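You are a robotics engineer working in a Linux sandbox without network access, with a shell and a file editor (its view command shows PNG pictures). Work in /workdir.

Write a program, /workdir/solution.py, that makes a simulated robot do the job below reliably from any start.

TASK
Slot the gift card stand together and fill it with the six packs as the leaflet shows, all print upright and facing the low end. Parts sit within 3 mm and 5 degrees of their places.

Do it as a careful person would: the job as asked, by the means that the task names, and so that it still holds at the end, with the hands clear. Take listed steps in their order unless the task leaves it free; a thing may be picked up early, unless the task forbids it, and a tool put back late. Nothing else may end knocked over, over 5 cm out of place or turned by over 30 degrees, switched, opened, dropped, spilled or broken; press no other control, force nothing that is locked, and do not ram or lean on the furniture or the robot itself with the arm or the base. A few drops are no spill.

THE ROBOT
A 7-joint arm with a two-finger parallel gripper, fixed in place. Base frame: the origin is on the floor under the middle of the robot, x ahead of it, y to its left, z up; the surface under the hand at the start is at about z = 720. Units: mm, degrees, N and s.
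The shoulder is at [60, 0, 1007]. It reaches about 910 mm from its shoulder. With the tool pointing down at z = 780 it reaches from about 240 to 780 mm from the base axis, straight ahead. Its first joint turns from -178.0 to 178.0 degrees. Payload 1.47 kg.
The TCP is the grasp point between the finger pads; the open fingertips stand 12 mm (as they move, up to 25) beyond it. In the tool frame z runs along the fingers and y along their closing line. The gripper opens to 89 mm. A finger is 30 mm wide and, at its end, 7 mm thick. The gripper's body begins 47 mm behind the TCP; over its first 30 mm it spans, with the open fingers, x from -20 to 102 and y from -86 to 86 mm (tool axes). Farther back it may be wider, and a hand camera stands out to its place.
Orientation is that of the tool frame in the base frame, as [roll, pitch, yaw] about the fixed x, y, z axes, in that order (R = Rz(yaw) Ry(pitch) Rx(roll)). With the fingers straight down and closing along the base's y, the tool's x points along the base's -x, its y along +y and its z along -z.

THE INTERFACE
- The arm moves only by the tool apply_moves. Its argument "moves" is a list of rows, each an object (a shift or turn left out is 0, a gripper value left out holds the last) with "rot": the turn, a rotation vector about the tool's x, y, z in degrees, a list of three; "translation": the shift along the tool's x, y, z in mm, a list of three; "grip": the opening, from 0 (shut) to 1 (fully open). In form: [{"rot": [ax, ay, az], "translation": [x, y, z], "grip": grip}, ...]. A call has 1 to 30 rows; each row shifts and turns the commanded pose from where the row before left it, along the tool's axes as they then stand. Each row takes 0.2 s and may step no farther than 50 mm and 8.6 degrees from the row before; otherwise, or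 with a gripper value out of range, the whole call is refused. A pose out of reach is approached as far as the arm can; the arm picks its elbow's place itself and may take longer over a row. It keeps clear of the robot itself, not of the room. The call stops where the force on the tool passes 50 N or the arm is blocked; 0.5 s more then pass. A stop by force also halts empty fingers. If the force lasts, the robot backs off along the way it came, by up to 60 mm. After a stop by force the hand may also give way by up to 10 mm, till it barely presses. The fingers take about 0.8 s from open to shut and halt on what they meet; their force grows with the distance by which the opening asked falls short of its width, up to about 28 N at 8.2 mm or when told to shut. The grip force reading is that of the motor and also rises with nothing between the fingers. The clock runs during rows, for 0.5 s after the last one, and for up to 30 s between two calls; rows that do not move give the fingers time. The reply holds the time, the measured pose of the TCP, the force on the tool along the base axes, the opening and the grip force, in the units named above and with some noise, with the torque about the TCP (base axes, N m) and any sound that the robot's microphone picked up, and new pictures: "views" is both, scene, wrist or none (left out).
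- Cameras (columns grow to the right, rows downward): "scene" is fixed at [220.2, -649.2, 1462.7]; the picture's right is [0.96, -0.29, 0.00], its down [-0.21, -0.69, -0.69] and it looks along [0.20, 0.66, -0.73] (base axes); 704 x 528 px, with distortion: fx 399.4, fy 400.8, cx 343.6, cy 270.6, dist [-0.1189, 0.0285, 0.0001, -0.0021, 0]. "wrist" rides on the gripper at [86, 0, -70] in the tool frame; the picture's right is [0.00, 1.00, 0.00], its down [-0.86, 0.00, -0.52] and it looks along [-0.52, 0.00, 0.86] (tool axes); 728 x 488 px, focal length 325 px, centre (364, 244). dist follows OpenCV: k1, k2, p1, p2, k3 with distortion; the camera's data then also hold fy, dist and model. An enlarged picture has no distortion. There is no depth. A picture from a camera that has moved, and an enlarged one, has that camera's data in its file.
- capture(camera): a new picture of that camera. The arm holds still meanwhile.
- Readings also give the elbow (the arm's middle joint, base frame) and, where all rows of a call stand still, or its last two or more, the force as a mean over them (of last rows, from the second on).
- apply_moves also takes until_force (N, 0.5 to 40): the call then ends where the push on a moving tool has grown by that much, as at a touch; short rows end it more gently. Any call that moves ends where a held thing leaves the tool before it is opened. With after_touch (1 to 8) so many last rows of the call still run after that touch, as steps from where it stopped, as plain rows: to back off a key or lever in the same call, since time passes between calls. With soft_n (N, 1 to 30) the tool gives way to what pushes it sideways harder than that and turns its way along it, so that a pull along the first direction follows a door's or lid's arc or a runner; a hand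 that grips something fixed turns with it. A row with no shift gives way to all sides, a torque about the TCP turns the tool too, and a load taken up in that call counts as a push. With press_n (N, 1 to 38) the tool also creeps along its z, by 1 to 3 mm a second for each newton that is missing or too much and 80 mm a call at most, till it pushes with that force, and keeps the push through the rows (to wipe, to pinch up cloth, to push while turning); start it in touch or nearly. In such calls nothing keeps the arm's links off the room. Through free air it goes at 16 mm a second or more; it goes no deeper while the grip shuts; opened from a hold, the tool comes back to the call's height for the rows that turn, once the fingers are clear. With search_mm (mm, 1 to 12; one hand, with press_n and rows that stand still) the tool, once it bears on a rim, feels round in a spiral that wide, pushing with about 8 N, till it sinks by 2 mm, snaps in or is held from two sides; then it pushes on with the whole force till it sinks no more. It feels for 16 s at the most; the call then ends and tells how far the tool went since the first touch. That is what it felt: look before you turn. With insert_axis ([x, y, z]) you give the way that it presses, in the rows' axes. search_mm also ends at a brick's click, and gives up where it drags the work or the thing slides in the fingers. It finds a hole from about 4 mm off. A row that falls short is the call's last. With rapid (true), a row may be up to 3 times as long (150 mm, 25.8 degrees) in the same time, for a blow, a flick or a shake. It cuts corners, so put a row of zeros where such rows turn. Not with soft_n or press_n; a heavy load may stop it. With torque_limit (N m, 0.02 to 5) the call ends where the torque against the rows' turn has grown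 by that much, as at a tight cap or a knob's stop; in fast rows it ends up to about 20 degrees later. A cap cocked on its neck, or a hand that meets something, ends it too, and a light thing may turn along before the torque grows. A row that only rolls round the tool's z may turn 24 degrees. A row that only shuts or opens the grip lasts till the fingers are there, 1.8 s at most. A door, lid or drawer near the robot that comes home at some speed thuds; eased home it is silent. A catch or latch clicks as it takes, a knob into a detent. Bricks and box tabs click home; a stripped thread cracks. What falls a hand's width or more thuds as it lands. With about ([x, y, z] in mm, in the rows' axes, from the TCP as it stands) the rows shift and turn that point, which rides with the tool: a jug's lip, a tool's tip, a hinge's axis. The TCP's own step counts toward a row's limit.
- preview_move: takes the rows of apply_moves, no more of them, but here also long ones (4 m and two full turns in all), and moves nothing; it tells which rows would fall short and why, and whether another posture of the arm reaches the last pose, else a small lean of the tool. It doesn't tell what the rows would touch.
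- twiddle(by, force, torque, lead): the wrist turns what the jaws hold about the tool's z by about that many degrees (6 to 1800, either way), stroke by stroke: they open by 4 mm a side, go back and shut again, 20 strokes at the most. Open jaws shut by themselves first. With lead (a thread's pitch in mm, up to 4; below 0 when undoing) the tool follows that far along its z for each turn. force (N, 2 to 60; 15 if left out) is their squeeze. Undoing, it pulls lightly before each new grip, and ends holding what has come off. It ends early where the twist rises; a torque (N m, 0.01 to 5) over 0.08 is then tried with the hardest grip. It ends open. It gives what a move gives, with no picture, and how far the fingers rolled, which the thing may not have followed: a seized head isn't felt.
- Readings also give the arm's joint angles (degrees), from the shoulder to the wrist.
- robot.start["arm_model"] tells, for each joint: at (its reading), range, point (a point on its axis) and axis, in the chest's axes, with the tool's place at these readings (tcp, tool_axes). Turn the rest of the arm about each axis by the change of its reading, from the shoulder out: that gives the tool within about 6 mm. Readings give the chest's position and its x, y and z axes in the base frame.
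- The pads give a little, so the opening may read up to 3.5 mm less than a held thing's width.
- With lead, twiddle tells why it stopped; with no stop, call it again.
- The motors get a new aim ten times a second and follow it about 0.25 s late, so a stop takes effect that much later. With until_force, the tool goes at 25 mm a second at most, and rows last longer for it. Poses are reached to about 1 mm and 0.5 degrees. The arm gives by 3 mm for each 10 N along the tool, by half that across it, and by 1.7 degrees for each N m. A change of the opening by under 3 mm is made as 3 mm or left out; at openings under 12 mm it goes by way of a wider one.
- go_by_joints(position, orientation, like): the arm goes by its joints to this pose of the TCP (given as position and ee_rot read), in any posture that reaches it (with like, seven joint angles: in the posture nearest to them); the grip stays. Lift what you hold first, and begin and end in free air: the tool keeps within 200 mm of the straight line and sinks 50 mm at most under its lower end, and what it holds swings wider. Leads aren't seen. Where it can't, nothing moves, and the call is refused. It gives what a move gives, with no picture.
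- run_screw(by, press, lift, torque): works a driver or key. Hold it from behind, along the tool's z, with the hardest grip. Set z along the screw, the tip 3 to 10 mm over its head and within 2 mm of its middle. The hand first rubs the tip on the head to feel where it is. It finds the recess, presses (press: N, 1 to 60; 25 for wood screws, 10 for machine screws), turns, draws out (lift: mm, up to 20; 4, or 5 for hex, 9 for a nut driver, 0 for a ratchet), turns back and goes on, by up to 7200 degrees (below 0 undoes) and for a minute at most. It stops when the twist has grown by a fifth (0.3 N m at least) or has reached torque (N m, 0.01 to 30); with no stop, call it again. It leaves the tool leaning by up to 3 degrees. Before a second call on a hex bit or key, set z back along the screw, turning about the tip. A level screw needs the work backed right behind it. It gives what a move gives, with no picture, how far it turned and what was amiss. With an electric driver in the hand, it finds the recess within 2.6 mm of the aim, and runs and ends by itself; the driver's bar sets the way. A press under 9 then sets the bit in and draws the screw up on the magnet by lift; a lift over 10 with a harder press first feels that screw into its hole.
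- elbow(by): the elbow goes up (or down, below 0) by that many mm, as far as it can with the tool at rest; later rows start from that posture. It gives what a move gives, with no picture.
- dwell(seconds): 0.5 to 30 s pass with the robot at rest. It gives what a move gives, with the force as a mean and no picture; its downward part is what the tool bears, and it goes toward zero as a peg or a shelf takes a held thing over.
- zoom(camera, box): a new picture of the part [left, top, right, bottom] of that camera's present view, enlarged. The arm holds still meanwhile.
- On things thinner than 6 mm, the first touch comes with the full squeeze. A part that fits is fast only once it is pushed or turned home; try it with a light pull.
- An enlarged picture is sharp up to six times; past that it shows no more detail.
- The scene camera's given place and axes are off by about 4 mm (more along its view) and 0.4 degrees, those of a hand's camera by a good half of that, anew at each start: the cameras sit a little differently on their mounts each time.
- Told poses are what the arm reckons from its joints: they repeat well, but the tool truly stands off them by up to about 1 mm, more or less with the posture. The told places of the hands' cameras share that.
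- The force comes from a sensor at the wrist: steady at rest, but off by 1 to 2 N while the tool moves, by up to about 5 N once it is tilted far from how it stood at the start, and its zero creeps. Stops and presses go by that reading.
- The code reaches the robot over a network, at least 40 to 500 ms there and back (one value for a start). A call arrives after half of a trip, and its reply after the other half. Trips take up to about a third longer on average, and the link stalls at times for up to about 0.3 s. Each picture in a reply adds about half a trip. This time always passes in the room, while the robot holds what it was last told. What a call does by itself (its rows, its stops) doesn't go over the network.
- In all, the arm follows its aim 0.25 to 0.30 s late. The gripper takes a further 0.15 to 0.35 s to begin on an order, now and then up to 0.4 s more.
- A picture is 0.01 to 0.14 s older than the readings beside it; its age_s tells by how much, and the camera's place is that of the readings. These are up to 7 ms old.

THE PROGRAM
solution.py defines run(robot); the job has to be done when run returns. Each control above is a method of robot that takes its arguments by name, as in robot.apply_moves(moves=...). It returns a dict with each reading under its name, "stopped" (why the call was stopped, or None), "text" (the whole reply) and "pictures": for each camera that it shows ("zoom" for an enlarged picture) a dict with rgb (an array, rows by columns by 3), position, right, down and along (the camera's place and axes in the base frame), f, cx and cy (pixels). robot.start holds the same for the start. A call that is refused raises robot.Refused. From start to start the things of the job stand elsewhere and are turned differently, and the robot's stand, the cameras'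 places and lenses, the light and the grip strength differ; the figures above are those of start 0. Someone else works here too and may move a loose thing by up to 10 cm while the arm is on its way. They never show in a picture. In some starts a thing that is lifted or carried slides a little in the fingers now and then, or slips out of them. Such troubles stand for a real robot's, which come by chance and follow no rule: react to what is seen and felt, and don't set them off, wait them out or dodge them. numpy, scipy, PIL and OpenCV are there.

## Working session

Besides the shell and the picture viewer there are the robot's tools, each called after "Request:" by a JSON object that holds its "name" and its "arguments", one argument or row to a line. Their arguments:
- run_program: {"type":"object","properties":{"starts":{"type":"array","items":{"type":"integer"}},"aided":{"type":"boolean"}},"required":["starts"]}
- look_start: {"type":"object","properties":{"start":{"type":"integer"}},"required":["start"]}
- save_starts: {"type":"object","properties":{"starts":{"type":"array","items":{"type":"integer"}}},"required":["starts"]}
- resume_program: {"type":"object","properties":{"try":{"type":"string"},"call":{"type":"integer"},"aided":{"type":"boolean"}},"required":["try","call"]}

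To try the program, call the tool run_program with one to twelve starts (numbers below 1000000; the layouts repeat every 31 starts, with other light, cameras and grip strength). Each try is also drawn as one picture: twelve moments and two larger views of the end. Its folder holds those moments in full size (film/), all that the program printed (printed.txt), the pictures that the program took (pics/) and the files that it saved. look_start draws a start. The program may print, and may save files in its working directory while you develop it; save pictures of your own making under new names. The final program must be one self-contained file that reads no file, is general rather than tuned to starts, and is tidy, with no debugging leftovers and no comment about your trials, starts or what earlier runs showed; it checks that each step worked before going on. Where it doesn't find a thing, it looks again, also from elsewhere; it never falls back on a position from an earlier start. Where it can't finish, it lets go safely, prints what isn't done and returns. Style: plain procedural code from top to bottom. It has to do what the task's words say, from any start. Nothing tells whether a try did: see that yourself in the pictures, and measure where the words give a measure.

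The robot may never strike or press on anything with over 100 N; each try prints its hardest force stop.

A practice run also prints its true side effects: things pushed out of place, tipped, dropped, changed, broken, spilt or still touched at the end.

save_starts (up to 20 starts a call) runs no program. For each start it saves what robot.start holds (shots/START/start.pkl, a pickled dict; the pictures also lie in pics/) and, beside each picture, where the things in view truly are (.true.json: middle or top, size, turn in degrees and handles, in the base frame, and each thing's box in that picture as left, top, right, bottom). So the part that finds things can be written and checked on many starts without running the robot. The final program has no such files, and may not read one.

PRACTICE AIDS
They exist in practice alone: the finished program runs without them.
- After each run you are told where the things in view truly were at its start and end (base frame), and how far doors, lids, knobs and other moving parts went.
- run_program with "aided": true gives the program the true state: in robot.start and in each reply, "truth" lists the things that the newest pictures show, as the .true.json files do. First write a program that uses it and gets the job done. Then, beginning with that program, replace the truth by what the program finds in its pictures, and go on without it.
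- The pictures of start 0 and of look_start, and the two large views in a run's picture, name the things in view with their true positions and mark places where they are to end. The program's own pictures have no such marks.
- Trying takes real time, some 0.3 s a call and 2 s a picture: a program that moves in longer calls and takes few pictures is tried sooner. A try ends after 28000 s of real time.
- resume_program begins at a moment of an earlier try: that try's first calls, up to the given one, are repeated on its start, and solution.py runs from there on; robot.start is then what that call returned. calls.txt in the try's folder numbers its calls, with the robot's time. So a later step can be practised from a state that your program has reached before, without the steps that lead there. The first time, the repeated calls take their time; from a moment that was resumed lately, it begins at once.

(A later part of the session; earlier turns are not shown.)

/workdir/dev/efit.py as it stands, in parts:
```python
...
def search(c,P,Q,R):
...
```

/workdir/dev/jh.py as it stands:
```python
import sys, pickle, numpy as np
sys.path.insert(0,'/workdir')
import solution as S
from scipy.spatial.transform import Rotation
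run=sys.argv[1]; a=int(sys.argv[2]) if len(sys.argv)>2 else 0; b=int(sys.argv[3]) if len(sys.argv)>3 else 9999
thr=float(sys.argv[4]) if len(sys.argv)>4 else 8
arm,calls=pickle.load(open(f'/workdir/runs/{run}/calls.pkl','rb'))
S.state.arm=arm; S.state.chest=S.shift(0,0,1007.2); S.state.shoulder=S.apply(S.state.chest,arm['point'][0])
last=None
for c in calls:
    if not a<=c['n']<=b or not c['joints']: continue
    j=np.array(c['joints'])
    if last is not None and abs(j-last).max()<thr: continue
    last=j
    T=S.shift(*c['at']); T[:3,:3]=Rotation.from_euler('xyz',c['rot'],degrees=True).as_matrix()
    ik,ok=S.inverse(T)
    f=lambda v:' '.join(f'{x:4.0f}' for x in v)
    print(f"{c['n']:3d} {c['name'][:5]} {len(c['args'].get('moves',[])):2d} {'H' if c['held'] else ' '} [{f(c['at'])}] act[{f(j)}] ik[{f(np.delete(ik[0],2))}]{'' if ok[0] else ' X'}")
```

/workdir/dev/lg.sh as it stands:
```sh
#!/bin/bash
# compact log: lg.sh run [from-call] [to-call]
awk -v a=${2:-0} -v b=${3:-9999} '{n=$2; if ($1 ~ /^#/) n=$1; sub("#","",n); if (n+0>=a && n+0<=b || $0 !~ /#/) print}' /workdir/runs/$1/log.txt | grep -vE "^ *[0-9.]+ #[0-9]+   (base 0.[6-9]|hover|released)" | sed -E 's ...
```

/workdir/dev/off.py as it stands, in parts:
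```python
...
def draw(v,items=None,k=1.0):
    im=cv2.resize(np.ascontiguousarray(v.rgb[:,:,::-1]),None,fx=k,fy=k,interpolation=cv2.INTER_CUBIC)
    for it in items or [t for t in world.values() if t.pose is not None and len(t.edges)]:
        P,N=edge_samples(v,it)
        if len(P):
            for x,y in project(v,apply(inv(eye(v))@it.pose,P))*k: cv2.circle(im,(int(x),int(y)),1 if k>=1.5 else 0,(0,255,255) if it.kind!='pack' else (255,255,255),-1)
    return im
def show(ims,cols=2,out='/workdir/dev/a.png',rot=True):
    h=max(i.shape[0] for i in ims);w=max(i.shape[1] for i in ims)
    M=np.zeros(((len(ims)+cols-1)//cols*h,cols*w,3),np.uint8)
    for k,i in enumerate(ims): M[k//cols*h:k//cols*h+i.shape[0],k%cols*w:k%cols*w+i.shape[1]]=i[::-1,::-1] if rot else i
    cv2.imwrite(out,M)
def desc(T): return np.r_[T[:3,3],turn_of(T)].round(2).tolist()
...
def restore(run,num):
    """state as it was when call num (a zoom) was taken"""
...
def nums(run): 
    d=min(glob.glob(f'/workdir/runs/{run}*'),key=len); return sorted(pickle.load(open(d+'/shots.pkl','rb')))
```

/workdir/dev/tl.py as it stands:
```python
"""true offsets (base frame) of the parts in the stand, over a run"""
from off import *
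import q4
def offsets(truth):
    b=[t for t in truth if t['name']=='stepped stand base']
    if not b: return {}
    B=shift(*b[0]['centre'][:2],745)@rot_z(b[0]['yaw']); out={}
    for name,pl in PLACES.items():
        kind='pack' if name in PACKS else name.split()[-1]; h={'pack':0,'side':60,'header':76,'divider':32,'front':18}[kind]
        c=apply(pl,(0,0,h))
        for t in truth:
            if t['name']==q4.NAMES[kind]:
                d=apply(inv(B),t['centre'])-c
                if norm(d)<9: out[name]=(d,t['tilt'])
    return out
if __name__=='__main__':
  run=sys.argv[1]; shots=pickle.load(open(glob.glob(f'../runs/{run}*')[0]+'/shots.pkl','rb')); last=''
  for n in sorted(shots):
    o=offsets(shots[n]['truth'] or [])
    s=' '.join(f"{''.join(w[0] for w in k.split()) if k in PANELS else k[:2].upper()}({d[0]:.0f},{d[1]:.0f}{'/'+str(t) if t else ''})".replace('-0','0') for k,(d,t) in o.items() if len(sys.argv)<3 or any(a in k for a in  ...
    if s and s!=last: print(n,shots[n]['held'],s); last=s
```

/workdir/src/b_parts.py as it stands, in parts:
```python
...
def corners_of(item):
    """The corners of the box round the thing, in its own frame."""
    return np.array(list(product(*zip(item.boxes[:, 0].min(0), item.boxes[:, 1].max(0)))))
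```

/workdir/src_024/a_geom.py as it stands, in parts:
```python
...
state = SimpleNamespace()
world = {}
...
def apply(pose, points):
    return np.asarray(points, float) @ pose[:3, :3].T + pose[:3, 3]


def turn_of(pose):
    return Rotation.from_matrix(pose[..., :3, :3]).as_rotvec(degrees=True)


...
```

Request:
{"name": "run_program", "arguments": {
  "starts": [17,30,47,52,31,34,36,38,49,51],
  "aided": true
}}

```text
start 17: the program ran to its end; ended at 1003 s after 551 calls; force stops 0; side effects: none; picture: runs/026_start17/film.png
truly, at the start (base frame, mm): stepped side panel middle [513.0, 223.0, 789.0], turned -45.0 degrees; stepped side panel middle [545.0, 190.0, 789.0], turned -45.0 degrees; low front panel middle [578.0, 158.0, 747.0], turned -135.0 degrees; divider panel middle [610.0, 125.0, 761.0], turned -135.0 degrees; divider panel middle [643.0, 92.0, 761.0], turned -135.0 degrees; tall header panel middle [675.0, 60.0, 805.0], turned -135.0 degrees; gift card pack middle [413.0, 614.0, 762.0], turned 145.0 degrees; gift card pack middle [555.0, 467.0, 762.0], turned 132.0 degrees; gift card pack middle [143.0, 626.0, 733.0], turned 166.0 degrees; gift card pack middle [205.0, 656.0, 767.0], turned 126.0 degrees; gift card pack middle [183.0, 494.0, 771.0], turned -12.0 degrees; gift card pack middle [405.0, 503.0, 771.0], turned 153.0 degrees
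truly, at the end (base frame, mm): stepped side panel middle [395.0, 396.0, 797.0], turned -45.0 degrees; stepped side panel middle [500.0, 291.0, 797.0], turned -45.0 degrees; low front panel middle [420.0, 316.0, 763.0], turned -45.0 degrees; divider panel middle [438.0, 334.0, 777.0], turned -45.0 degrees; divider panel middle [456.0, 353.0, 805.0], turned -45.0 degrees; tall header panel middle [475.0, 371.0, 877.0], turned -45.0 degrees; gift card pack middle [402.0, 352.0, 787.0], turned -45.0 degrees; gift card pack middle [459.0, 297.0, 787.0], turned -45.0 degrees; gift card pack middle [420.0, 371.0, 815.0], turned -45.0 degrees; gift card pack middle [477.0, 314.0, 815.0], turned -45.0 degrees; gift card pack middle [438.0, 391.0, 843.0], turned -45.0 degrees; gift card pack middle [495.0, 332.0, 843.0], turned -45.0 degrees; stepped stand base middle [449.0, 343.0, 771.0], turned -45.0 degrees; card stand kit board middle [449.0, 343.0, 732.0], turned -45.0 degrees
truly, parts that move: embossing roller carrier plate slides from 0 (shut) to 250 (open) mm: 0 at the start, 0 to 0 on the way, 0 at the end
The stand is built and filled.
real 1121 {'apply_moves': 709, 'go_by_joints': 201, 'zoom': 84}

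start 30: the program ran to its end; ended at 867 s after 449 calls; force stops 0; side effects: none; picture: runs/026_start30/film.png
truly, at the start (base frame, mm): stepped side panel middle [548.0, 187.0, 789.0], turned -45.0 degrees; stepped side panel middle [581.0, 155.0, 789.0], turned -45.0 degrees; low front panel middle [613.0, 122.0, 747.0], turned -135.0 degrees; divider panel middle [646.0, 90.0, 761.0], turned -135.0 degrees; divider panel middle [678.0, 57.0, 761.0], turned -135.0 degrees; tall header panel middle [711.0, 25.0, 805.0], turned -135.0 degrees; gift card pack middle [233.0, 549.0, 771.0], turned -59.0 degrees; gift card pack middle [581.0, 402.0, 771.0], turned -30.0 degrees; gift card pack middle [350.0, 254.0, 771.0], turned -178.0 degrees; gift card pack middle [496.0, 423.0, 771.0], turned -38.0 degrees; gift card pack middle [178.0, 479.0, 771.0], turned 134.0 degrees; gift card pack middle [463.0, 467.0, 771.0], turned -132.0 degrees; stepped stand base middle [484.0, 307.0, 771.0], turned -45.0 degrees; card stand kit board middle [484.0, 307.0, 732.0], turned -45.0 degrees; card stand leaflet middle [535.0, 724.0, 853.0], turned -41.0 degrees
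truly, at the end (base frame, mm): stepped side panel middle [432.0, 359.0, 797.0], turned -45.0 degrees; stepped side panel middle [537.0, 255.0, 797.0], turned -45.0 degrees; low front panel middle [457.0, 279.0, 763.0], turned -45.0 degrees; divider panel middle [476.0, 297.0, 777.0], turned -45.0 degrees; divider panel middle [494.0, 316.0, 805.0], turned -45.0 degrees; tall header panel middle [512.0, 335.0, 877.0], turned -45.0 degrees; gift card pack middle [438.0, 318.0, 787.0], turned -45.0 degrees; gift card pack middle [495.0, 260.0, 787.0], turned -45.0 degrees; gift card pack middle [455.0, 336.0, 815.0], turned -45.0 degrees; gift card pack middle [513.0, 279.0, 815.0], turned -45.0 degrees; gift card pack middle [474.0, 354.0, 843.0], turned -46.0 degrees; gift card pack middle [530.0, 297.0, 843.0], turned -45.0 degrees; stepped stand base middle [484.0, 307.0, 771.0], turned -45.0 degrees; card stand kit board middle [484.0, 307.0, 732.0], turned -45.0 degrees
The stand is built and filled.
real 959 {'apply_moves': 599, 'go_by_joints': 158, 'zoom': 92}

start 47: the program ran to its end; ended at 893 s after 538 calls; force stops 0; side effects: none; picture: runs/026_start47/film.png
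truly, at the start (base frame, mm): stepped side panel middle [470.0, -205.0, 789.0], turned -90.0 degrees; stepped side panel middle [470.0, -251.0, 789.0], turned -90.0 degrees; low front panel middle [470.0, -297.0, 747.0], turned -180.0 degrees; divider panel middle [470.0, -343.0, 761.0], turned -180.0 degrees; divider panel middle [470.0, -389.0, 761.0], turned -180.0 degrees; tall header panel middle [470.0, -435.0, 805.0], turned -180.0 degrees; gift card pack middle [547.0, 115.0, 771.0], turned -4.0 degrees; gift card pack middle [634.0, 83.0, 771.0], turned 118.0 degrees; gift card pack middle [463.0, 320.0, 762.0], turned 4.0 degrees; gift card pack middle [710.0, 168.0, 729.0], turned 44.0 degrees; gift card pack middle [418.0, 202.0, 771.0], turned -174.0 degrees; gift card pack middle [656.0, -93.0, 771.0], turned -101.0 degrees; stepped stand base middle [510.0, -75.0, 771.0], turned -90.0 degrees; card stand kit board middle [510.0, -75.0, 732.0], turned -90.0 degrees
truly, at the end (base frame, mm): stepped side panel middle [510.0, -2.0, 797.0], turned -90.0 degrees; stepped side panel middle [510.0, -150.0, 797.0], turned -90.0 degrees; low front panel middle [471.0, -76.0, 763.0], turned -90.0 degrees; divider panel middle [496.0, -76.0, 777.0], turned -90.0 degrees; divider panel middle [522.0, -76.0, 805.0], turned -90.0 degrees; tall header panel middle [549.0, -76.0, 877.0], turned -90.0 degrees; gift card pack middle [483.0, -35.0, 787.0], turned -90.0 degrees; gift card pack middle [484.0, -115.0, 787.0], turned -90.0 degrees; gift card pack middle [510.0, -35.0, 815.0], turned -90.0 degrees; gift card pack middle [510.0, -115.0, 815.0], turned -90.0 degrees; gift card pack middle [536.0, -35.0, 843.0], turned -90.0 degrees; gift card pack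 middle [536.0, -115.0, 843.0], turned -90.0 degrees; stepped stand base middle [510.0, -75.0, 771.0], turned -90.0 degrees; card stand kit board middle [510.0, -75.0, 732.0], turned -90.0 degrees
The stand is built and filled.
real 981 {'apply_moves': 626, 'go_by_joints': 164, 'zoom': 75}

start 52: the program ran to its end; ended at 463 s after 275 calls; force stops 0; side effects: none; picture: runs/026_start52/film.png
truly, at the start (base frame, mm): stepped side panel middle [548.0, 187.0, 789.0], turned -45.0 degrees; stepped side panel middle [581.0, 155.0, 789.0], turned -45.0 degrees; low front panel middle [613.0, 122.0, 747.0], turned -135.0 degrees; divider panel middle [646.0, 90.0, 761.0], turned -135.0 degrees; divider panel middle [678.0, 57.0, 761.0], turned -135.0 degrees; tall header panel middle [711.0, 25.0, 805.0], turned -135.0 degrees; gift card pack middle [324.0, 577.0, 771.0], turned -112.0 degrees; gift card pack middle [407.0, 464.0, 771.0], turned 31.0 degrees; gift card pack middle [134.0, 567.0, 729.0], turned 53.0 degrees; gift card pack middle [455.0, 539.0, 771.0], turned -79.0 degrees; gift card pack middle [307.0, 294.0, 771.0], turned -110.0 degrees; gift card pack middle [500.0, 472.0, 771.0], turned -82.0 degrees; stepped stand base middle [484.0, 307.0, 771.0], turned -45.0 degrees; card stand kit board middle [484.0, 307.0, 732.0], turned -45.0 degrees
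truly, at the end (base frame, mm): stepped side panel middle [432.0, 361.0, 797.0], turned -45.0 degrees; stepped side panel middle [537.0, 255.0, 797.0], turned -45.0 degrees; low front panel middle [613.0, 122.0, 747.0], turned -135.0 degrees; divider panel middle [646.0, 90.0, 761.0], turned -135.0 degrees; divider panel middle [678.0, 58.0, 761.0], turned -135.0 degrees; tall header panel middle [742.0, 14.0, 741.0], turned -135.0 degrees; gift card pack middle [324.0, 577.0, 771.0], turned -112.0 degrees; gift card pack middle [407.0, 464.0, 771.0], turned 31.0 degrees; gift card pack middle [209.0, 449.0, 738.0], turned 107.0 degrees; gift card pack middle [455.0, 539.0, 771.0], turned -79.0 degrees; gift card pack middle [307.0, 294.0, 771.0], turned -110.0 degrees; gift card pack middle [500.0, 472.0, 771.0], turned -82.0 degrees; stepped stand base middle [484.0, 308.0, 771.0], turned -45.0 degrees; card stand kit board middle [484.0, 308.0, 732.0], turned -45.0 degrees
Not in place: header, back divider, front divider, front, purple, teal, orange, green, red, blue
real 661 {'apply_moves': 398, 'go_by_joints': 72, 'zoom': 68}

start 31: the program ran to its end; ended at 806 s after 455 calls; force stops 0; side effects: none; picture: runs/026_start31/film.png
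truly, at the start (base frame, mm): stepped side panel middle [470.0, -305.0, 789.0], turned -90.0 degrees; stepped side panel middle [470.0, -351.0, 789.0], turned -90.0 degrees; low front panel middle [470.0, -397.0, 747.0], turned 180.0 degrees; divider panel middle [470.0, -443.0, 761.0], turned 180.0 degrees; divider panel middle [470.0, -489.0, 761.0], turned 180.0 degrees; tall header panel middle [470.0, -535.0, 805.0], turned 180.0 degrees; gift card pack middle [659.0, -30.0, 771.0], turned 141.0 degrees; gift card pack middle [624.0, 38.0, 771.0], turned -131.0 degrees; gift card pack middle [410.0, 159.0, 771.0], turned -117.0 degrees; gift card pack middle [703.0, -162.0, 734.0], turned -134.0 degrees; gift card pack middle [390.0, 17.0, 771.0], turned 81.0 degrees; gift card pack middle [545.0, -1.0, 771.0], turned 82.0 degrees; stepped stand base middle [510.0, -175.0, 771.0], turned -90.0 degrees; card stand kit board middle [510.0, -175.0, 732.0], turned -90.0 degrees
truly, at the end (base frame, mm): stepped side panel middle [509.0, -100.0, 797.0], turned -90.0 degrees; stepped side panel middle [510.0, -248.0, 797.0], turned -90.0 degrees; low front panel middle [471.0, -174.0, 763.0], turned -90.0 degrees; divider panel middle [497.0, -174.0, 777.0], turned -90.0 degrees; divider panel middle [522.0, -174.0, 805.0], turned 90.0 degrees; tall header panel middle [548.0, -175.0, 877.0], turned -90.0 degrees; gift card pack middle [483.0, -136.0, 787.0], turned -90.0 degrees; gift card pack middle [483.0, -215.0, 787.0], turned -90.0 degrees; gift card pack middle [510.0, -134.0, 815.0], turned -90.0 degrees; gift card pack middle [510.0, -215.0, 815.0], turned -90.0 degrees; gift card pack middle [536.0, -136.0, 843.0], turned -90.0 degrees; gift card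 pack middle [535.0, -215.0, 843.0], turned -90.0 degrees; stepped stand base middle [510.0, -175.0, 771.0], turned -90.0 degrees; card stand kit board middle [510.0, -175.0, 732.0], turned -90.0 degrees
The stand is built and filled.
real 908 {'apply_moves': 561, 'go_by_joints': 155, 'zoom': 78}

start 34: the program ran to its end; ended at 712 s after 402 calls; force stops 0; side effects: none; picture: runs/026_start34/film.png
truly, at the start (base frame, mm): stepped side panel middle [470.0, -205.0, 789.0], turned -90.0 degrees; stepped side panel middle [470.0, -251.0, 789.0], turned -90.0 degrees; low front panel middle [470.0, -297.0, 747.0], turned -180.0 degrees; divider panel middle [470.0, -343.0, 761.0], turned -180.0 degrees; divider panel middle [470.0, -389.0, 761.0], turned 180.0 degrees; tall header panel middle [470.0, -435.0, 805.0], turned -180.0 degrees; gift card pack middle [657.0, 156.0, 771.0], turned -28.0 degrees; gift card pack middle [659.0, 18.0, 771.0], turned -109.0 degrees; gift card pack middle [392.0, 59.0, 771.0], turned 41.0 degrees; gift card pack middle [571.0, 320.0, 762.0], turned 168.0 degrees; gift card pack middle [447.0, 215.0, 771.0], turned -99.0 degrees; gift card pack middle [552.0, 82.0, 771.0], turned 104.0 degrees
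truly, at the end (base frame, mm): stepped side panel middle [510.0, -2.0, 797.0], turned -90.0 degrees; stepped side panel middle [509.0, -150.0, 797.0], turned -90.0 degrees; low front panel middle [471.0, -76.0, 763.0], turned -91.0 degrees; divider panel middle [496.0, -76.0, 777.0], turned -90.0 degrees; divider panel middle [523.0, -76.0, 805.0], turned -90.0 degrees; tall header panel middle [549.0, -76.0, 877.0], turned -90.0 degrees; gift card pack middle [484.0, -35.0, 787.0], turned -90.0 degrees; gift card pack middle [483.0, -115.0, 787.0], turned -91.0 degrees; gift card pack middle [510.0, -35.0, 815.0], turned -90.0 degrees; gift card pack middle [509.0, -115.0, 815.0], turned -91.0 degrees; gift card pack middle [536.0, -37.0, 843.0], turned -91.0 degrees; gift card pack middle [535.0, -116.0, 843.0], turned -91.0 degrees; stepped stand base middle [510.0, -76.0, 771.0], turned -90.0 degrees; card stand kit board middle [510.0, -75.0, 732.0], turned -90.0 degrees
truly, parts that move: embossing roller carrier plate slides from 0 (shut) to 250 (open) mm: 0 at the start, 0 to 0 on the way, 0 at the end
The stand is built and filled.
real 856 {'apply_moves': 535, 'go_by_joints': 126, 'zoom': 86}

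start 36: the program ran to its end; ended at 720 s after 426 calls; force stops 0; side effects: none; picture: runs/026_start36/film.png
truly, at the start (base frame, mm): stepped side panel middle [470.0, -155.0, 789.0], turned -90.0 degrees; stepped side panel middle [470.0, -201.0, 789.0], turned -90.0 degrees; low front panel middle [470.0, -247.0, 747.0], turned 180.0 degrees; divider panel middle [470.0, -293.0, 761.0], turned 180.0 degrees; divider panel middle [470.0, -339.0, 761.0], turned 180.0 degrees; tall header panel middle [470.0, -385.0, 805.0], turned 180.0 degrees; gift card pack middle [616.0, 47.0, 771.0], turned -27.0 degrees; gift card pack middle [598.0, 266.0, 771.0], turned -174.0 degrees; gift card pack middle [398.0, 187.0, 771.0], turned -146.0 degrees; gift card pack middle [678.0, 171.0, 762.0], turned 79.0 degrees; gift card pack middle [405.0, 298.0, 771.0], turned -148.0 degrees; gift card pack middle [576.0, 153.0, 771.0], turned -40.0 degrees; stepped stand base middle [510.0, -25.0, 771.0], turned -90.0 degrees; card stand kit board middle [510.0, -25.0, 732.0], turned -90.0 degrees
truly, at the end (base frame, mm): stepped side panel middle [509.0, 49.0, 797.0], turned -90.0 degrees; stepped side panel middle [509.0, -99.0, 797.0], turned -89.0 degrees; low front panel middle [470.0, -26.0, 763.0], turned -90.0 degrees; divider panel middle [496.0, -25.0, 777.0], turned -90.0 degrees; divider panel middle [522.0, -25.0, 805.0], turned -90.0 degrees; tall header panel middle [548.0, -25.0, 877.0], turned -90.0 degrees; gift card pack middle [483.0, 16.0, 787.0], turned -90.0 degrees; gift card pack middle [483.0, -64.0, 787.0], turned -90.0 degrees; gift card pack middle [509.0, 15.0, 815.0], turned -90.0 degrees; gift card pack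 middle [510.0, -64.0, 815.0], turned -90.0 degrees; gift card pack middle [536.0, 15.0, 843.0], turned -90.0 degrees; gift card pack middle [536.0, -64.0, 843.0], turned -90.0 degrees; stepped stand base middle [510.0, -25.0, 771.0], turned -90.0 degrees; card stand kit board middle [510.0, -25.0, 732.0], turned -90.0 degrees
The stand is built and filled.
real 792 {'apply_moves': 487, 'go_by_joints': 136, 'zoom': 72}

start 38: the program ran to its end; ended at 1087 s after 604 calls; force stops 0; side effects: none; picture: runs/026_start38/film.png
truly, at the start (base frame, mm): stepped side panel middle [470.0, -205.0, 789.0], turned -90.0 degrees; stepped side panel middle [470.0, -251.0, 789.0], turned -90.0 degrees; low front panel middle [470.0, -297.0, 747.0], turned -180.0 degrees; divider panel middle [470.0, -343.0, 761.0], turned -180.0 degrees; divider panel middle [470.0, -389.0, 761.0], turned -180.0 degrees; tall header panel middle [470.0, -435.0, 805.0], turned -180.0 degrees; gift card pack middle [530.0, 212.0, 771.0], turned 116.0 degrees; gift card pack middle [622.0, 83.0, 771.0], turned 98.0 degrees; gift card pack middle [418.0, 250.0, 771.0], turned -177.0 degrees; gift card pack middle [639.0, -15.0, 771.0], turned 11.0 degrees; gift card pack middle [456.0, 71.0, 771.0], turned 41.0 degrees; gift card pack middle [720.0, 211.0, 729.0], turned 59.0 degrees; stepped stand base middle [510.0, -75.0, 771.0], turned -90.0 degrees; card stand kit board middle [510.0, -75.0, 732.0], turned -90.0 degrees
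truly, at the end (base frame, mm): stepped side panel middle [509.0, -1.0, 797.0], turned -90.0 degrees; stepped side panel middle [510.0, -149.0, 797.0], turned -90.0 degrees; low front panel middle [471.0, -76.0, 763.0], turned -90.0 degrees; divider panel middle [497.0, -75.0, 777.0], turned -90.0 degrees; divider panel middle [522.0, -76.0, 805.0], turned -90.0 degrees; tall header panel middle [549.0, -75.0, 877.0], turned -90.0 degrees; gift card pack middle [483.0, -35.0, 787.0], turned -90.0 degrees; gift card pack middle [484.0, -115.0, 787.0], turned -90.0 degrees; gift card pack middle [509.0, -35.0, 815.0], turned -89.0 degrees; gift card pack middle [510.0, -115.0, 815.0], turned -90.0 degrees; gift card pack middle [535.0, -35.0, 843.0], turned -90.0 degrees; gift card pack middle [534.0, -115.0, 843.0], turned -90.0 degrees; stepped stand base middle [510.0, -75.0, 771.0], turned -90.0 degrees; card stand kit board middle [510.0, -75.0, 732.0], turned -90.0 degrees
The stand is built and filled.
real 1134 {'apply_moves': 698, 'go_by_joints': 212, 'zoom': 94}

start 49: the program ran to its end; ended at 1066 s after 575 calls; force stops 0; side effects: none; picture: runs/026_start49/film.png
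truly, at the start (base frame, mm): stepped side panel middle [513.0, 223.0, 789.0], turned -45.0 degrees; stepped side panel middle [545.0, 190.0, 789.0], turned -45.0 degrees; low front panel middle [578.0, 158.0, 747.0], turned -135.0 degrees; divider panel middle [610.0, 125.0, 761.0], turned -135.0 degrees; divider panel middle [643.0, 92.0, 761.0], turned -135.0 degrees; tall header panel middle [675.0, 60.0, 805.0], turned -135.0 degrees; gift card pack middle [429.0, 518.0, 771.0], turned 64.0 degrees; gift card pack middle [353.0, 481.0, 771.0], turned -126.0 degrees; gift card pack middle [269.0, 386.0, 771.0], turned -57.0 degrees; gift card pack middle [231.0, 725.0, 729.0], turned 84.0 degrees; gift card pack middle [335.0, 266.0, 771.0], turned 37.0 degrees; gift card pack middle [412.0, 674.0, 729.0], turned -64.0 degrees
truly, at the end (base frame, mm): stepped side panel middle [397.0, 395.0, 797.0], turned -45.0 degrees; stepped side panel middle [501.0, 290.0, 797.0], turned -45.0 degrees; low front panel middle [422.0, 314.0, 763.0], turned -45.0 degrees; divider panel middle [440.0, 333.0, 777.0], turned -45.0 degrees; divider panel middle [459.0, 352.0, 805.0], turned -45.0 degrees; tall header panel middle [477.0, 370.0, 877.0], turned -45.0 degrees; gift card pack middle [402.0, 353.0, 787.0], turned -45.0 degrees; gift card pack middle [459.0, 295.0, 787.0], turned -45.0 degrees; gift card pack middle [421.0, 372.0, 815.0], turned -45.0 degrees; gift card pack middle [478.0, 314.0, 815.0], turned -45.0 degrees; gift card pack middle [439.0, 390.0, 843.0], turned -46.0 degrees; gift card pack middle [496.0, 333.0, 843.0], turned -45.0 degrees; stepped stand base middle [449.0, 343.0, 771.0], turned -45.0 degrees; card stand kit board middle [449.0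, 343.0, 732.0], turned -45.0 degrees
truly, parts that move: embossing roller carrier plate slides from 0 (shut) to 250 (open) mm: 0 at the start, 0 to 0 on the way, 0 at the end
The stand is built and filled.
real 1129 {'apply_moves': 678, 'go_by_joints': 222, 'zoom': 99}

start 51: the program ran to its end; ended at 828 s after 460 calls; force stops 0; side effects: none; picture: runs/026_start51/film.png
truly, at the start (base frame, mm): stepped side panel middle [470.0, -305.0, 789.0], turned -90.0 degrees; stepped side panel middle [470.0, -351.0, 789.0], turned -90.0 degrees; low front panel middle [470.0, -397.0, 747.0], turned -180.0 degrees; divider panel middle [470.0, -443.0, 761.0], turned -180.0 degrees; divider panel middle [470.0, -489.0, 761.0], turned -180.0 degrees; tall header panel middle [470.0, -535.0, 805.0], turned -180.0 degrees; gift card pack middle [642.0, 27.0, 771.0], turned -158.0 degrees; gift card pack middle [704.0, 141.0, 729.0], turned -26.0 degrees; gift card pack middle [387.0, 48.0, 771.0], turned -174.0 degrees; gift card pack middle [624.0, -93.0, 771.0], turned 95.0 degrees; gift card pack middle [388.0, -87.0, 771.0], turned -112.0 degrees; gift card pack middle [647.0, 183.0, 771.0], turned -27.0 degrees
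truly, at the end (base frame, mm): stepped side panel middle [509.0, -101.0, 797.0], turned -90.0 degrees; stepped side panel middle [509.0, -249.0, 797.0], turned -90.0 degrees; low front panel middle [470.0, -174.0, 763.0], turned -90.0 degrees; divider panel middle [496.0, -174.0, 777.0], turned -90.0 degrees; divider panel middle [521.0, -174.0, 805.0], turned 90.0 degrees; tall header panel middle [548.0, -175.0, 877.0], turned -90.0 degrees; gift card pack middle [482.0, -136.0, 787.0], turned -90.0 degrees; gift card pack middle [482.0, -216.0, 787.0], turned -90.0 degrees; gift card pack middle [509.0, -135.0, 815.0], turned -90.0 degrees; gift card pack middle [509.0, -215.0, 815.0], turned -89.0 degrees; gift card pack middle [536.0, -134.0, 843.0], turned -90.0 degrees; gift card pack middle [534.0, -216.0, 843.0], turned -90.0 degrees; stepped stand base middle [509.0, -176.0, 771.0], turned -90.0 degrees; card stand kit board middle [510.0, -175.0, 732.0], turned -90.0 degrees
The stand is built and filled.
real 942 {'apply_moves': 614, 'go_by_joints': 146, 'zoom': 74}
```

```bash
cd /workdir; cp -r src src_026; cp solution.py /tmp/solution_026.py; W=150 dev/lg.sh 026_start52 40 | grep -v "print.*False\|NO ROUTE" | awk '/PART header/{f=1} f' | head -24; python3 dev/jh.py 026_start52 135 165 0.1 | cut -c1-75; for s in 17 30 47 52 31 34 36 38 49 51; do echo "$s: ref $(grep -c REFUSED runs/026_start$s/log.txt) left $(grep -c 'left the' runs/026_start$s/log.txt) nudge $(grep -c NUDGE runs/026_start$s/log.txt) aside $(grep -c ASIDE runs/026_start$s/log.txt) failed $(grep -c 'PICK FAILED' runs/026_start$s/log.txt) search $(grep -c searched runs/026_start$s/log.txt)"; done
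```

```text
 236.5 #139 PART header w4 z[-0.26,0,-0.97] cam[1,0,-0.3] plumb15
 243.3 #143 standoff 0.82 [-0.3,0,0] [-0.1,0,0]
 250.8 #146 gripped 3.90 25.40
 259.2 #153 hold 0.57 [-1.7,0,-6.8] [0,-4.6,0.1]
 262.5 #157 hold 0.53 [-0.1,0,-0.1] [0,-0.1,0]
 262.5 #157 placed left side 0.55 [0.3,0.2,0] [0,0,-0.1]
 262.5 #157 placed right side 0.58 [-0.4,0.3,0.1] [-0.2,0,-0.1]
 #160 touch r10
 #172 touch r4
 285.5 #172 down 2.50 e[2.9,0.6,34] r[0.4,0,0.2] F[0.4,0.4,0.2] T[-0.05,-0.09,0.01] w3.9 STOP
 295.7 #180 RIM 5 [2.7 -1.42]
 295.7 #183 hold 0.57 [0.2,0,-0.2] [0,-0.1,0]
 295.7 #183 above 40.26
 301.1 #187 hold 0.56 [0.1,0,-0.4] [0,0,0]
 301.1 #187 placed left side 0.54 [0.7,0.3,0] [-0.4,0,-0.1]
 301.1 #187 placed right side 0.60 [0.6,0,0] [-3.5,-0.1,-0.3]
 310.8 #193 hold 0.65 [0.1,0,2.2] [0,-0.9,0]
 #194 touch r4
 #195 touch r4
 315.5 #195 set down e[1.8,0,26.2] r[-0.4,-0.2,-0.1] F[-0.1,0.1,-0.2] T[0.03,-0.01,-0.03] w3.9 STOP
 #196 touch r2
 #197 touch r4
 318.2 #197 set down e[1.9,-0.7,26.2] r[0,-0.1,-0.1] F[-0.6,0,0.2] T[-0.02,-0.02,-0.03] w3.9 STOP
 #198 touch r3
135 apply 11   [ 556  274  885] act[  29   21   -0  104    1   53  164] ik[
136 apply  3   [ 556  274  915] act[  29   19   -0  101    1   57  164] ik[
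137 go_by  0   [ 466  210 1001] act[  21  -12   -1  128   24   55  107] ik[
138 apply  2   [ 466  210 1001] act[  21  -12   -1  128   23   54  108] ik[
141 go_by  0   [ 668  -16  954] act[  -5   20    0   96   14   55  122] ik[
142 apply  3   [ 668  -18  922] act[  -5   22    0   99   15   50  122] ik[
144 apply  3   [ 672  -15  909] act[  -5   23    0   99   15   49  122] ik[
145 apply 15   [ 678   -7  869] act[  -4   28    1  100   16   44  120] ik[
146 apply  2   [ 678   -8  869] act[  -4   28    0  100   16   44  120] ik[
147 apply  8 H [ 678   -8  904] act[  -4   25   -0   98   15   49  122] ik[
148 apply  9 H [ 678   -8 1053] act[  -4   20   -2   80   13   71  127] ik[
149 go_by  0 H [ 543  304 1054] act[  26   23   -0   73   14   89   70] ik[
150 apply  3 H [ 544  303 1019] act[  26   23    0   79   14   84   69] ik[
154 apply  2 H [ 545  301 1026] act[  24   24    0   76   18   87   67] ik[
158 apply  2 H [ 545  301 1023] act[  24   24    0   76   18   86   67] ik[
159 apply  3 H [ 545  301 1014] act[  24   24    0   78   18   85   67] ik[
160 apply 11 H [ 546  302 1000] act[  24   24    0   81   19   82   66] ik[
161 apply  4 H [ 546  302 1005] act[  24   24    0   80   19   83   66] ik[
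162 apply  3 H [ 546  300 1005] act[  24   24    0   79   19   84   66] ik[
163 apply  7 H [ 547  299  993] act[  24   25    0   81   19   82   66] ik[
164 apply  2 H [ 547  300  993] act[  24   24    0   81   18   82   66] ik[
165 apply  2 H [ 546  299  992] act[  24   24    0   81   18   82   66] ik[
17: ref 0 left 0 nudge 3 aside 5 failed 0 search 0
30: ref 1 left 0 nudge 1 aside 2 failed 0 search 1
47: ref 0 left 0 nudge 0 aside 6 failed 0 search 0
52: ref 0 left 0 nudge 0 aside 1 failed 0 search 3
31: ref 0 left 0 nudge 1 aside 2 failed 0 search 0
34: ref 0 left 0 nudge 0 aside 0 failed 0 search 1
36: ref 0 left 0 nudge 0 aside 2 failed 0 search 0
38: ref 0 left 1 nudge 3 aside 5 failed 0 search 0
49: ref 0 left 1 nudge 0 aside 6 failed 0 search 0
51: ref 0 left 0 nudge 2 aside 2 failed 0 search 1
```

```bash
cd /workdir/dev; W=140 ./lg.sh 026_start52 40 138 | grep -v "print\|base 0\|#[0-9]* touch\|apply_moves: the" | sed -E 's/ r\[[^]]*\] F/ F/; s/ T\[[^]]*\]//' | cut -d' ' -f3- | tail -32; W=140 ./lg.sh 026_start52 198 215 | grep -v "print\|touch r" | cut -d' ' -f3- | sed -E 's/ r\[[^]]*\] F/ F/; s/ T\[[^]]*\]//'; cat > hd.py <<'E'
from off import *
import tl
run=sys.argv[1]; a,b=int(sys.argv[2]),int(sys.argv[3]); ims=[]
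for n in nums(run):
    if not a<=n<=b: continue
    v=restore(run,n); it=state.held
    if it is None: continue
    c=apply(it.pose,corners_of(it).mean(0)); B=world['base'].pose
    nm={'header':'header','side':'side','divider':'divider','front':'front','pack':'pack'}[it.kind]
    ts=[t for t in v.truth if nm in t['name']]
    if not ts: continue
    t=min(ts,key=lambda t:norm(t['centre']-c))
    tb=[x for x in v.truth if 'stand base' in x['name']]
    print(n,'true-est',(B[:3,:3].T@(t['centre']-c)).round(1),'yaw',t['yaw'],'tilt',t['tilt'],'z',t['foot_top_z'],'est tilt',turn_of(inv(B)@it.pose).round(1),'base',tb and (B[:3,:3].T@(tb[0]['centre']-B[:3,3]))[:2].round(1))
E
python3 hd.py 026_start52 150 195
```

```text
#41 found blue 0.82 [-165.2,56.4,42] [0.1,0.1,-104.1]
#41 ASIDE orange w58 z[0,0.97,0.26] cam[0,0.3,-1] plumb1 [-300,-100,9] [-29.6,-110.4,110.4]
#46 standoff 0.66 [-3,-2.2,-1.9] [4.2,0.4,-2.2]
#49 gripped 58.00 17.10
#54 hold 0.56 [0,-5.1,-0.7] [5.6,0.4,0.4]
#56 set down e[1,-0.1,-0.3] F[-0.1,-0.3,-0.6] w58.0 
#58 PART left side w4 z[0,0,-1] cam[-1,0,0] plumb0
#63 standoff 0.84 [0.6,-0.2,0] [-0.1,0,-0.2]
#66 gripped 3.90 25.30
#73 hold 0.68 [-0.1,0,0.4] [0,-0.1,0]
#77 hold 0.68 [-0.8,0,-1.1] [0,-3.9,0.1]
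#80 down 0 e[0.4,1.2,2.1] F[-0.4,1.3,3.1] w3.9 
#83 hold 0.69 [0.6,0,-0.4] [0,3.7,0]
#83 above 8.09
#87 hold 0.68 [-0.2,0,0] [-0.1,0.1,-0.1]
#90 down 0 e[-0.2,0.1,0] F[0,-0.1,-0.3] w3.9 
#93 hold 0.70 [0.1,0,0.5] [0,0.2,0]
#93 above 0.50
#99 placed left side 0.60 [0.1,0,0.3] [0.1,0,-0.2]
#99 PART right side w4 z[0,0,-1] cam[-1,0,0] plumb0
#103 standoff 0.83 [0.7,-0.3,0.1] [-0.1,0,-0.1]
#106 gripped 3.90 26.30
#112 hold 0.69 [0,0,0.1] [0,-0.1,0]
#116 hold 0.67 [0.3,0,0.1] [0,0,0]
#119 down 0 e[0.4,0.7,8.6] F[-0.1,-0.3,0.1] w3.9 STOP
#120 searched e[-4,3.4,2.7] F[0.1,-0.2,6.6] w3.9 STOP
#123 hold 0.68 [0.1,-0.1,-0.1] [-0.1,2.7,-0.2]
#123 above 7.32
#127 hold 0.68 [0,0,0.2] [0,-0.2,0]
#130 down 0 e[-0.1,-0.2,0.5] F[-0.2,0.1,-0.4] w3.9 
#133 hold 0.68 [-0.2,0,0.3] [0,-0.1,0]
#133 above 0.84
#199 set down e[0.7,-0.5,26.2] F[-0.3,0,-0.2] w3.9 STOP
#201 set down e[1.6,-0.1,26.1] F[-0.4,-0.3,0.2] w3.9 STOP
#203 set down e[1,-1.5,26] F[-0.1,0,-0.1] w3.9 STOP
151 true-est [  6.3   0.  -17.1] yaw -45.0 tilt 0 z [863.0, 1015.0] est tilt [-0.2 -0.   0. ] base [-0.   0.5]
152 true-est [  6.3   0.  -17.1] yaw -45.0 tilt 0 z [863.0, 1015.0] est tilt [-0.2 -0.   0. ] base [-0.   0.5]
153 true-est [  6.3   0.  -17.1] yaw -45.0 tilt 0 z [863.0, 1015.0] est tilt [-0.2 -0.   0. ] base [-0.   0.5]
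155 true-est [ 3.2  0.8 -7.4] yaw -45.0 tilt 5 z [866.0, 1032.0] est tilt [-0.1 -0.1  0.1] base [0.5 0.5]
156 true-est [ 3.2  0.8 -7.4] yaw -45.0 tilt 5 z [866.0, 1032.0] est tilt [-0.1 -0.1  0.1] base [0.5 0.5]
157 true-est [ 3.2  0.8 -7.4] yaw -45.0 tilt 5 z [866.0, 1032.0] est tilt [-0.1 -0.1  0.1] base [0.5 0.5]
181 true-est [ 3.3  0.4 -7.7] yaw -46.0 tilt 5 z [828.0, 994.0] est tilt [ 0.3  0.1 -0.3] base [-0.3  0.6]
182 true-est [ 3.3  0.4 -7.7] yaw -46.0 tilt 5 z [828.0, 994.0] est tilt [ 0.3  0.1 -0.3] base [-0.3  0.6]
183 true-est [ 3.3  0.4 -7.7] yaw -46.0 tilt 5 z [828.0, 994.0] est tilt [ 0.3  0.1 -0.3] base [-0.3  0.6]
185 true-est [ 2.9  0.3 -7.5] yaw -46.0 tilt 5 z [864.0, 1030.0] est tilt [ 0.4 -0.1 -0.5] base [-0.3  0.6]
186 true-est [ 2.9  0.3 -7.5] yaw -46.0 tilt 5 z [864.0, 1030.0] est tilt [ 0.4 -0.1 -0.5] base [-0.3  0.6]
187 true-est [ 2.9  0.3 -7.5] yaw -46.0 tilt 5 z [864.0, 1030.0] est tilt [ 0.4 -0.1 -0.5] base [-0.3  0.6]
191 true-est [ 1.1 -3.2 -6.5] yaw -135.0 tilt 5 z [747.0, 913.0] est tilt [  0.2  -0.1 -89.7] base [-0.6  0.5]
192 true-est [ 1.1 -3.2 -6.5] yaw -135.0 tilt 5 z [747.0, 913.0] est tilt [  0.2  -0.1 -89.7] base [-0.6  0.5]
193 true-est [ 1.1 -3.2 -6.5] yaw -135.0 tilt 5 z [747.0, 913.0] est tilt [  0.2  -0.1 -89.7] base [-0.6  0.5]
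```

```bash
cd /workdir/dev; cat > v6.py <<'E'
from off import *
run='026_start52'
ims=[]
for n in (151,152,153):
    v=restore(run,n); ims.append(cv2.resize(draw(v,[state.held]),None,fx=0.62,fy=0.62))
show(ims,3)
print(desc(state.held.in_hand), state.held.pivot)
E
python3 v6.py; python3 - <<'E'
import glob,re,collections
out=collections.defaultdict(list)
for f in sorted(glob.glob('/workdir/runs/02*/log.txt')):
    cur=None; first=False
    for l in open(f):
        m=re.search(r'(PART|ASIDE) (\w+(?: side| divider)?) w',l)
        if m: cur=m.group(2); first=True
        m=re.search(r'hold (0\.\d+) (\[.*?\]) (\[.*?\])',l)
        if m:
            d=eval(m.group(2)); r=eval(m.group(3)); n=sum(x*x for x in d)**.5; a=sum(x*x for x in r)**.5
            k='pack' if cur in 'purple teal orange green red blue'.split() else cur.split()[-1]
            if (k!='pack' and (n>3 or a>1.5)) or n>8: out[k].append(f"{f.split('/')[3][1:3]}/{f.split('/')[3][9:]}#{l.split('#')[1].split()[0]}:{n:.0f}mm,{a:.0f}d,{m.group(1)[1:]}")
        m=re.search(r'rise (-?[\d.]+)',l)
        if m and abs(float(m.group(1)))>2.5: out['rise'].append(f"{f.split('/')[3][1:3]}/{f.split('/')[3][9:]}#{l.split('#')[1].split()[0]}:{m.group(1)}")
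for k,v in out.items(): print(k,' '.join(v))
E
```

```text
[-7.49, 0.0, 145.92, 178.46, 0.0, -23.52] [4.17938448e+01 9.37764226e-08 1.26874780e+02]
divider 20/10#115:0mm,2d,.78 20/24#185:8mm,3d,.68 20/6#151:4mm,9d,.91
header 20/13#99:6mm,1d,.79 20/20#96:3mm,5d,.72 20/20#100:3mm,0d,.79 20/6#94:3mm,1d,.75 22/1#111:3mm,3d,.72 22/4#99:1mm,2d,.76 23/24#160:2mm,3d,.64 24/1#110:10mm,1d,.64 24/23#129:2mm,2d,.77 25/27#140:4mm,0d,.79 26/52#153:7mm,5d,.57
front 20/13#164:2mm,2d,.86 20/24#222:3mm,3d,.82 20/6#182:3mm,5d,.87 20/9#180:4mm,3d,.92
side 20/20#53:1mm,2d,.74 20/24#97:2mm,3d,.73 22/12#52:1mm,4d,.74 22/12#78:9mm,0d,.45 22/12#78:16mm,0d,.72 22/4#44:1mm,3d,.67 23/24#109:2mm,4d,.70 24/1#53:1mm,5d,.71 24/1#81:17mm,3d,.51 24/1#85:9mm,3d,.70 24/24#88:4mm,7d,.51 24/24#92:7mm,8d,.53 24/24#99:6mm,1d,.70 24/29#92:1mm,2d,.67 25/17#86:3mm,3d,.72 25/27#92:2mm,2d,.72 26/34#64:2mm,5d,.71 26/52#77:1mm,4d,.68 26/52#83:1mm,4d,.69 26/52#123:0mm,3d,.68 26/52#257:1mm,4d,.66
pack 20/20#197:20mm,1d,.83 20/20#213:8mm,6d,.55 22/12#289:9mm,1d,.83 24/23#424:10mm,2d,.80 26/49#390:8mm,7d,.64
rise 22/4#194:-4.16 22/6#178:2.87 22/6#194:3.04 23/1#193:-4.49 23/4#130:-9.88 24/1#151:-2.99 24/1#231:-8.98 24/1#239:2.79 24/23#170:-19.04 24/23#193:6.47 24/23#205:-6.32 25/17#283:-5.31 25/17#286:3.32 25/17#397:-4.31 26/34#229:-5.81 26/38#251:-6.74 26/47#252:-2.52
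```

View /workdir/dev/a.png

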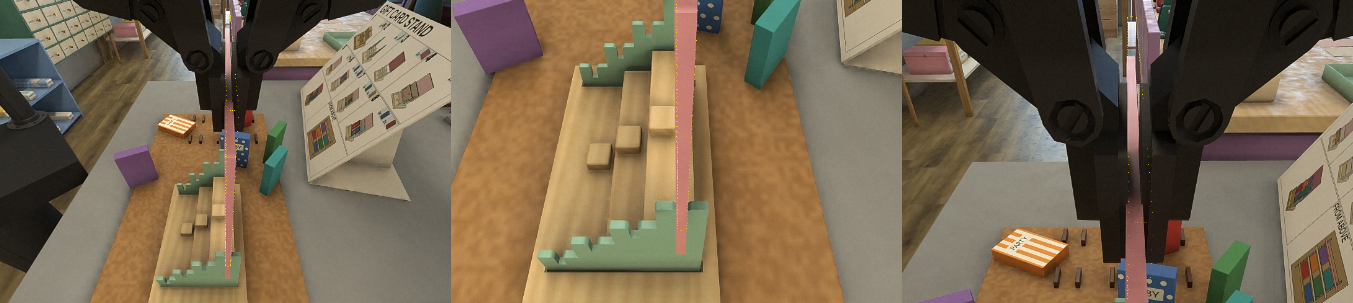

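```bash
cd /workdir; ls; ls src; wc -l src/*; cat dev/mk.sh
```

```text
__pycache__
dev
pics
runs
shots
solution.py
src
src_020
src_022
src_024
src_026
start0
a_geom.py
b_parts.py
c_arm.py
d_vision.py
e_colour.py
f_survey.py
g_track.py
h_plan.py
i_move.py
j_run.py
x_collect.py
z_trace.py
   97 src/a_geom.py
  105 src/b_parts.py
  266 src/c_arm.py
  208 src/d_vision.py
  174 src/e_colour.py
  168 src/f_survey.py
  166 src/g_track.py
  168 src/h_plan.py
  208 src/i_move.py
   79 src/j_run.py
   49 src/x_collect.py
   50 src/z_trace.py
 1738 total
#!/bin/bash
cd /workdir; python3 dev/build.py solution.py src/[a-w]_*.py src/z_trace.py $@ && python3 -m py_compile solution.py && (python3 -m pyflakes solution.py 2>/dev/null | head); wc -l solution.py
```

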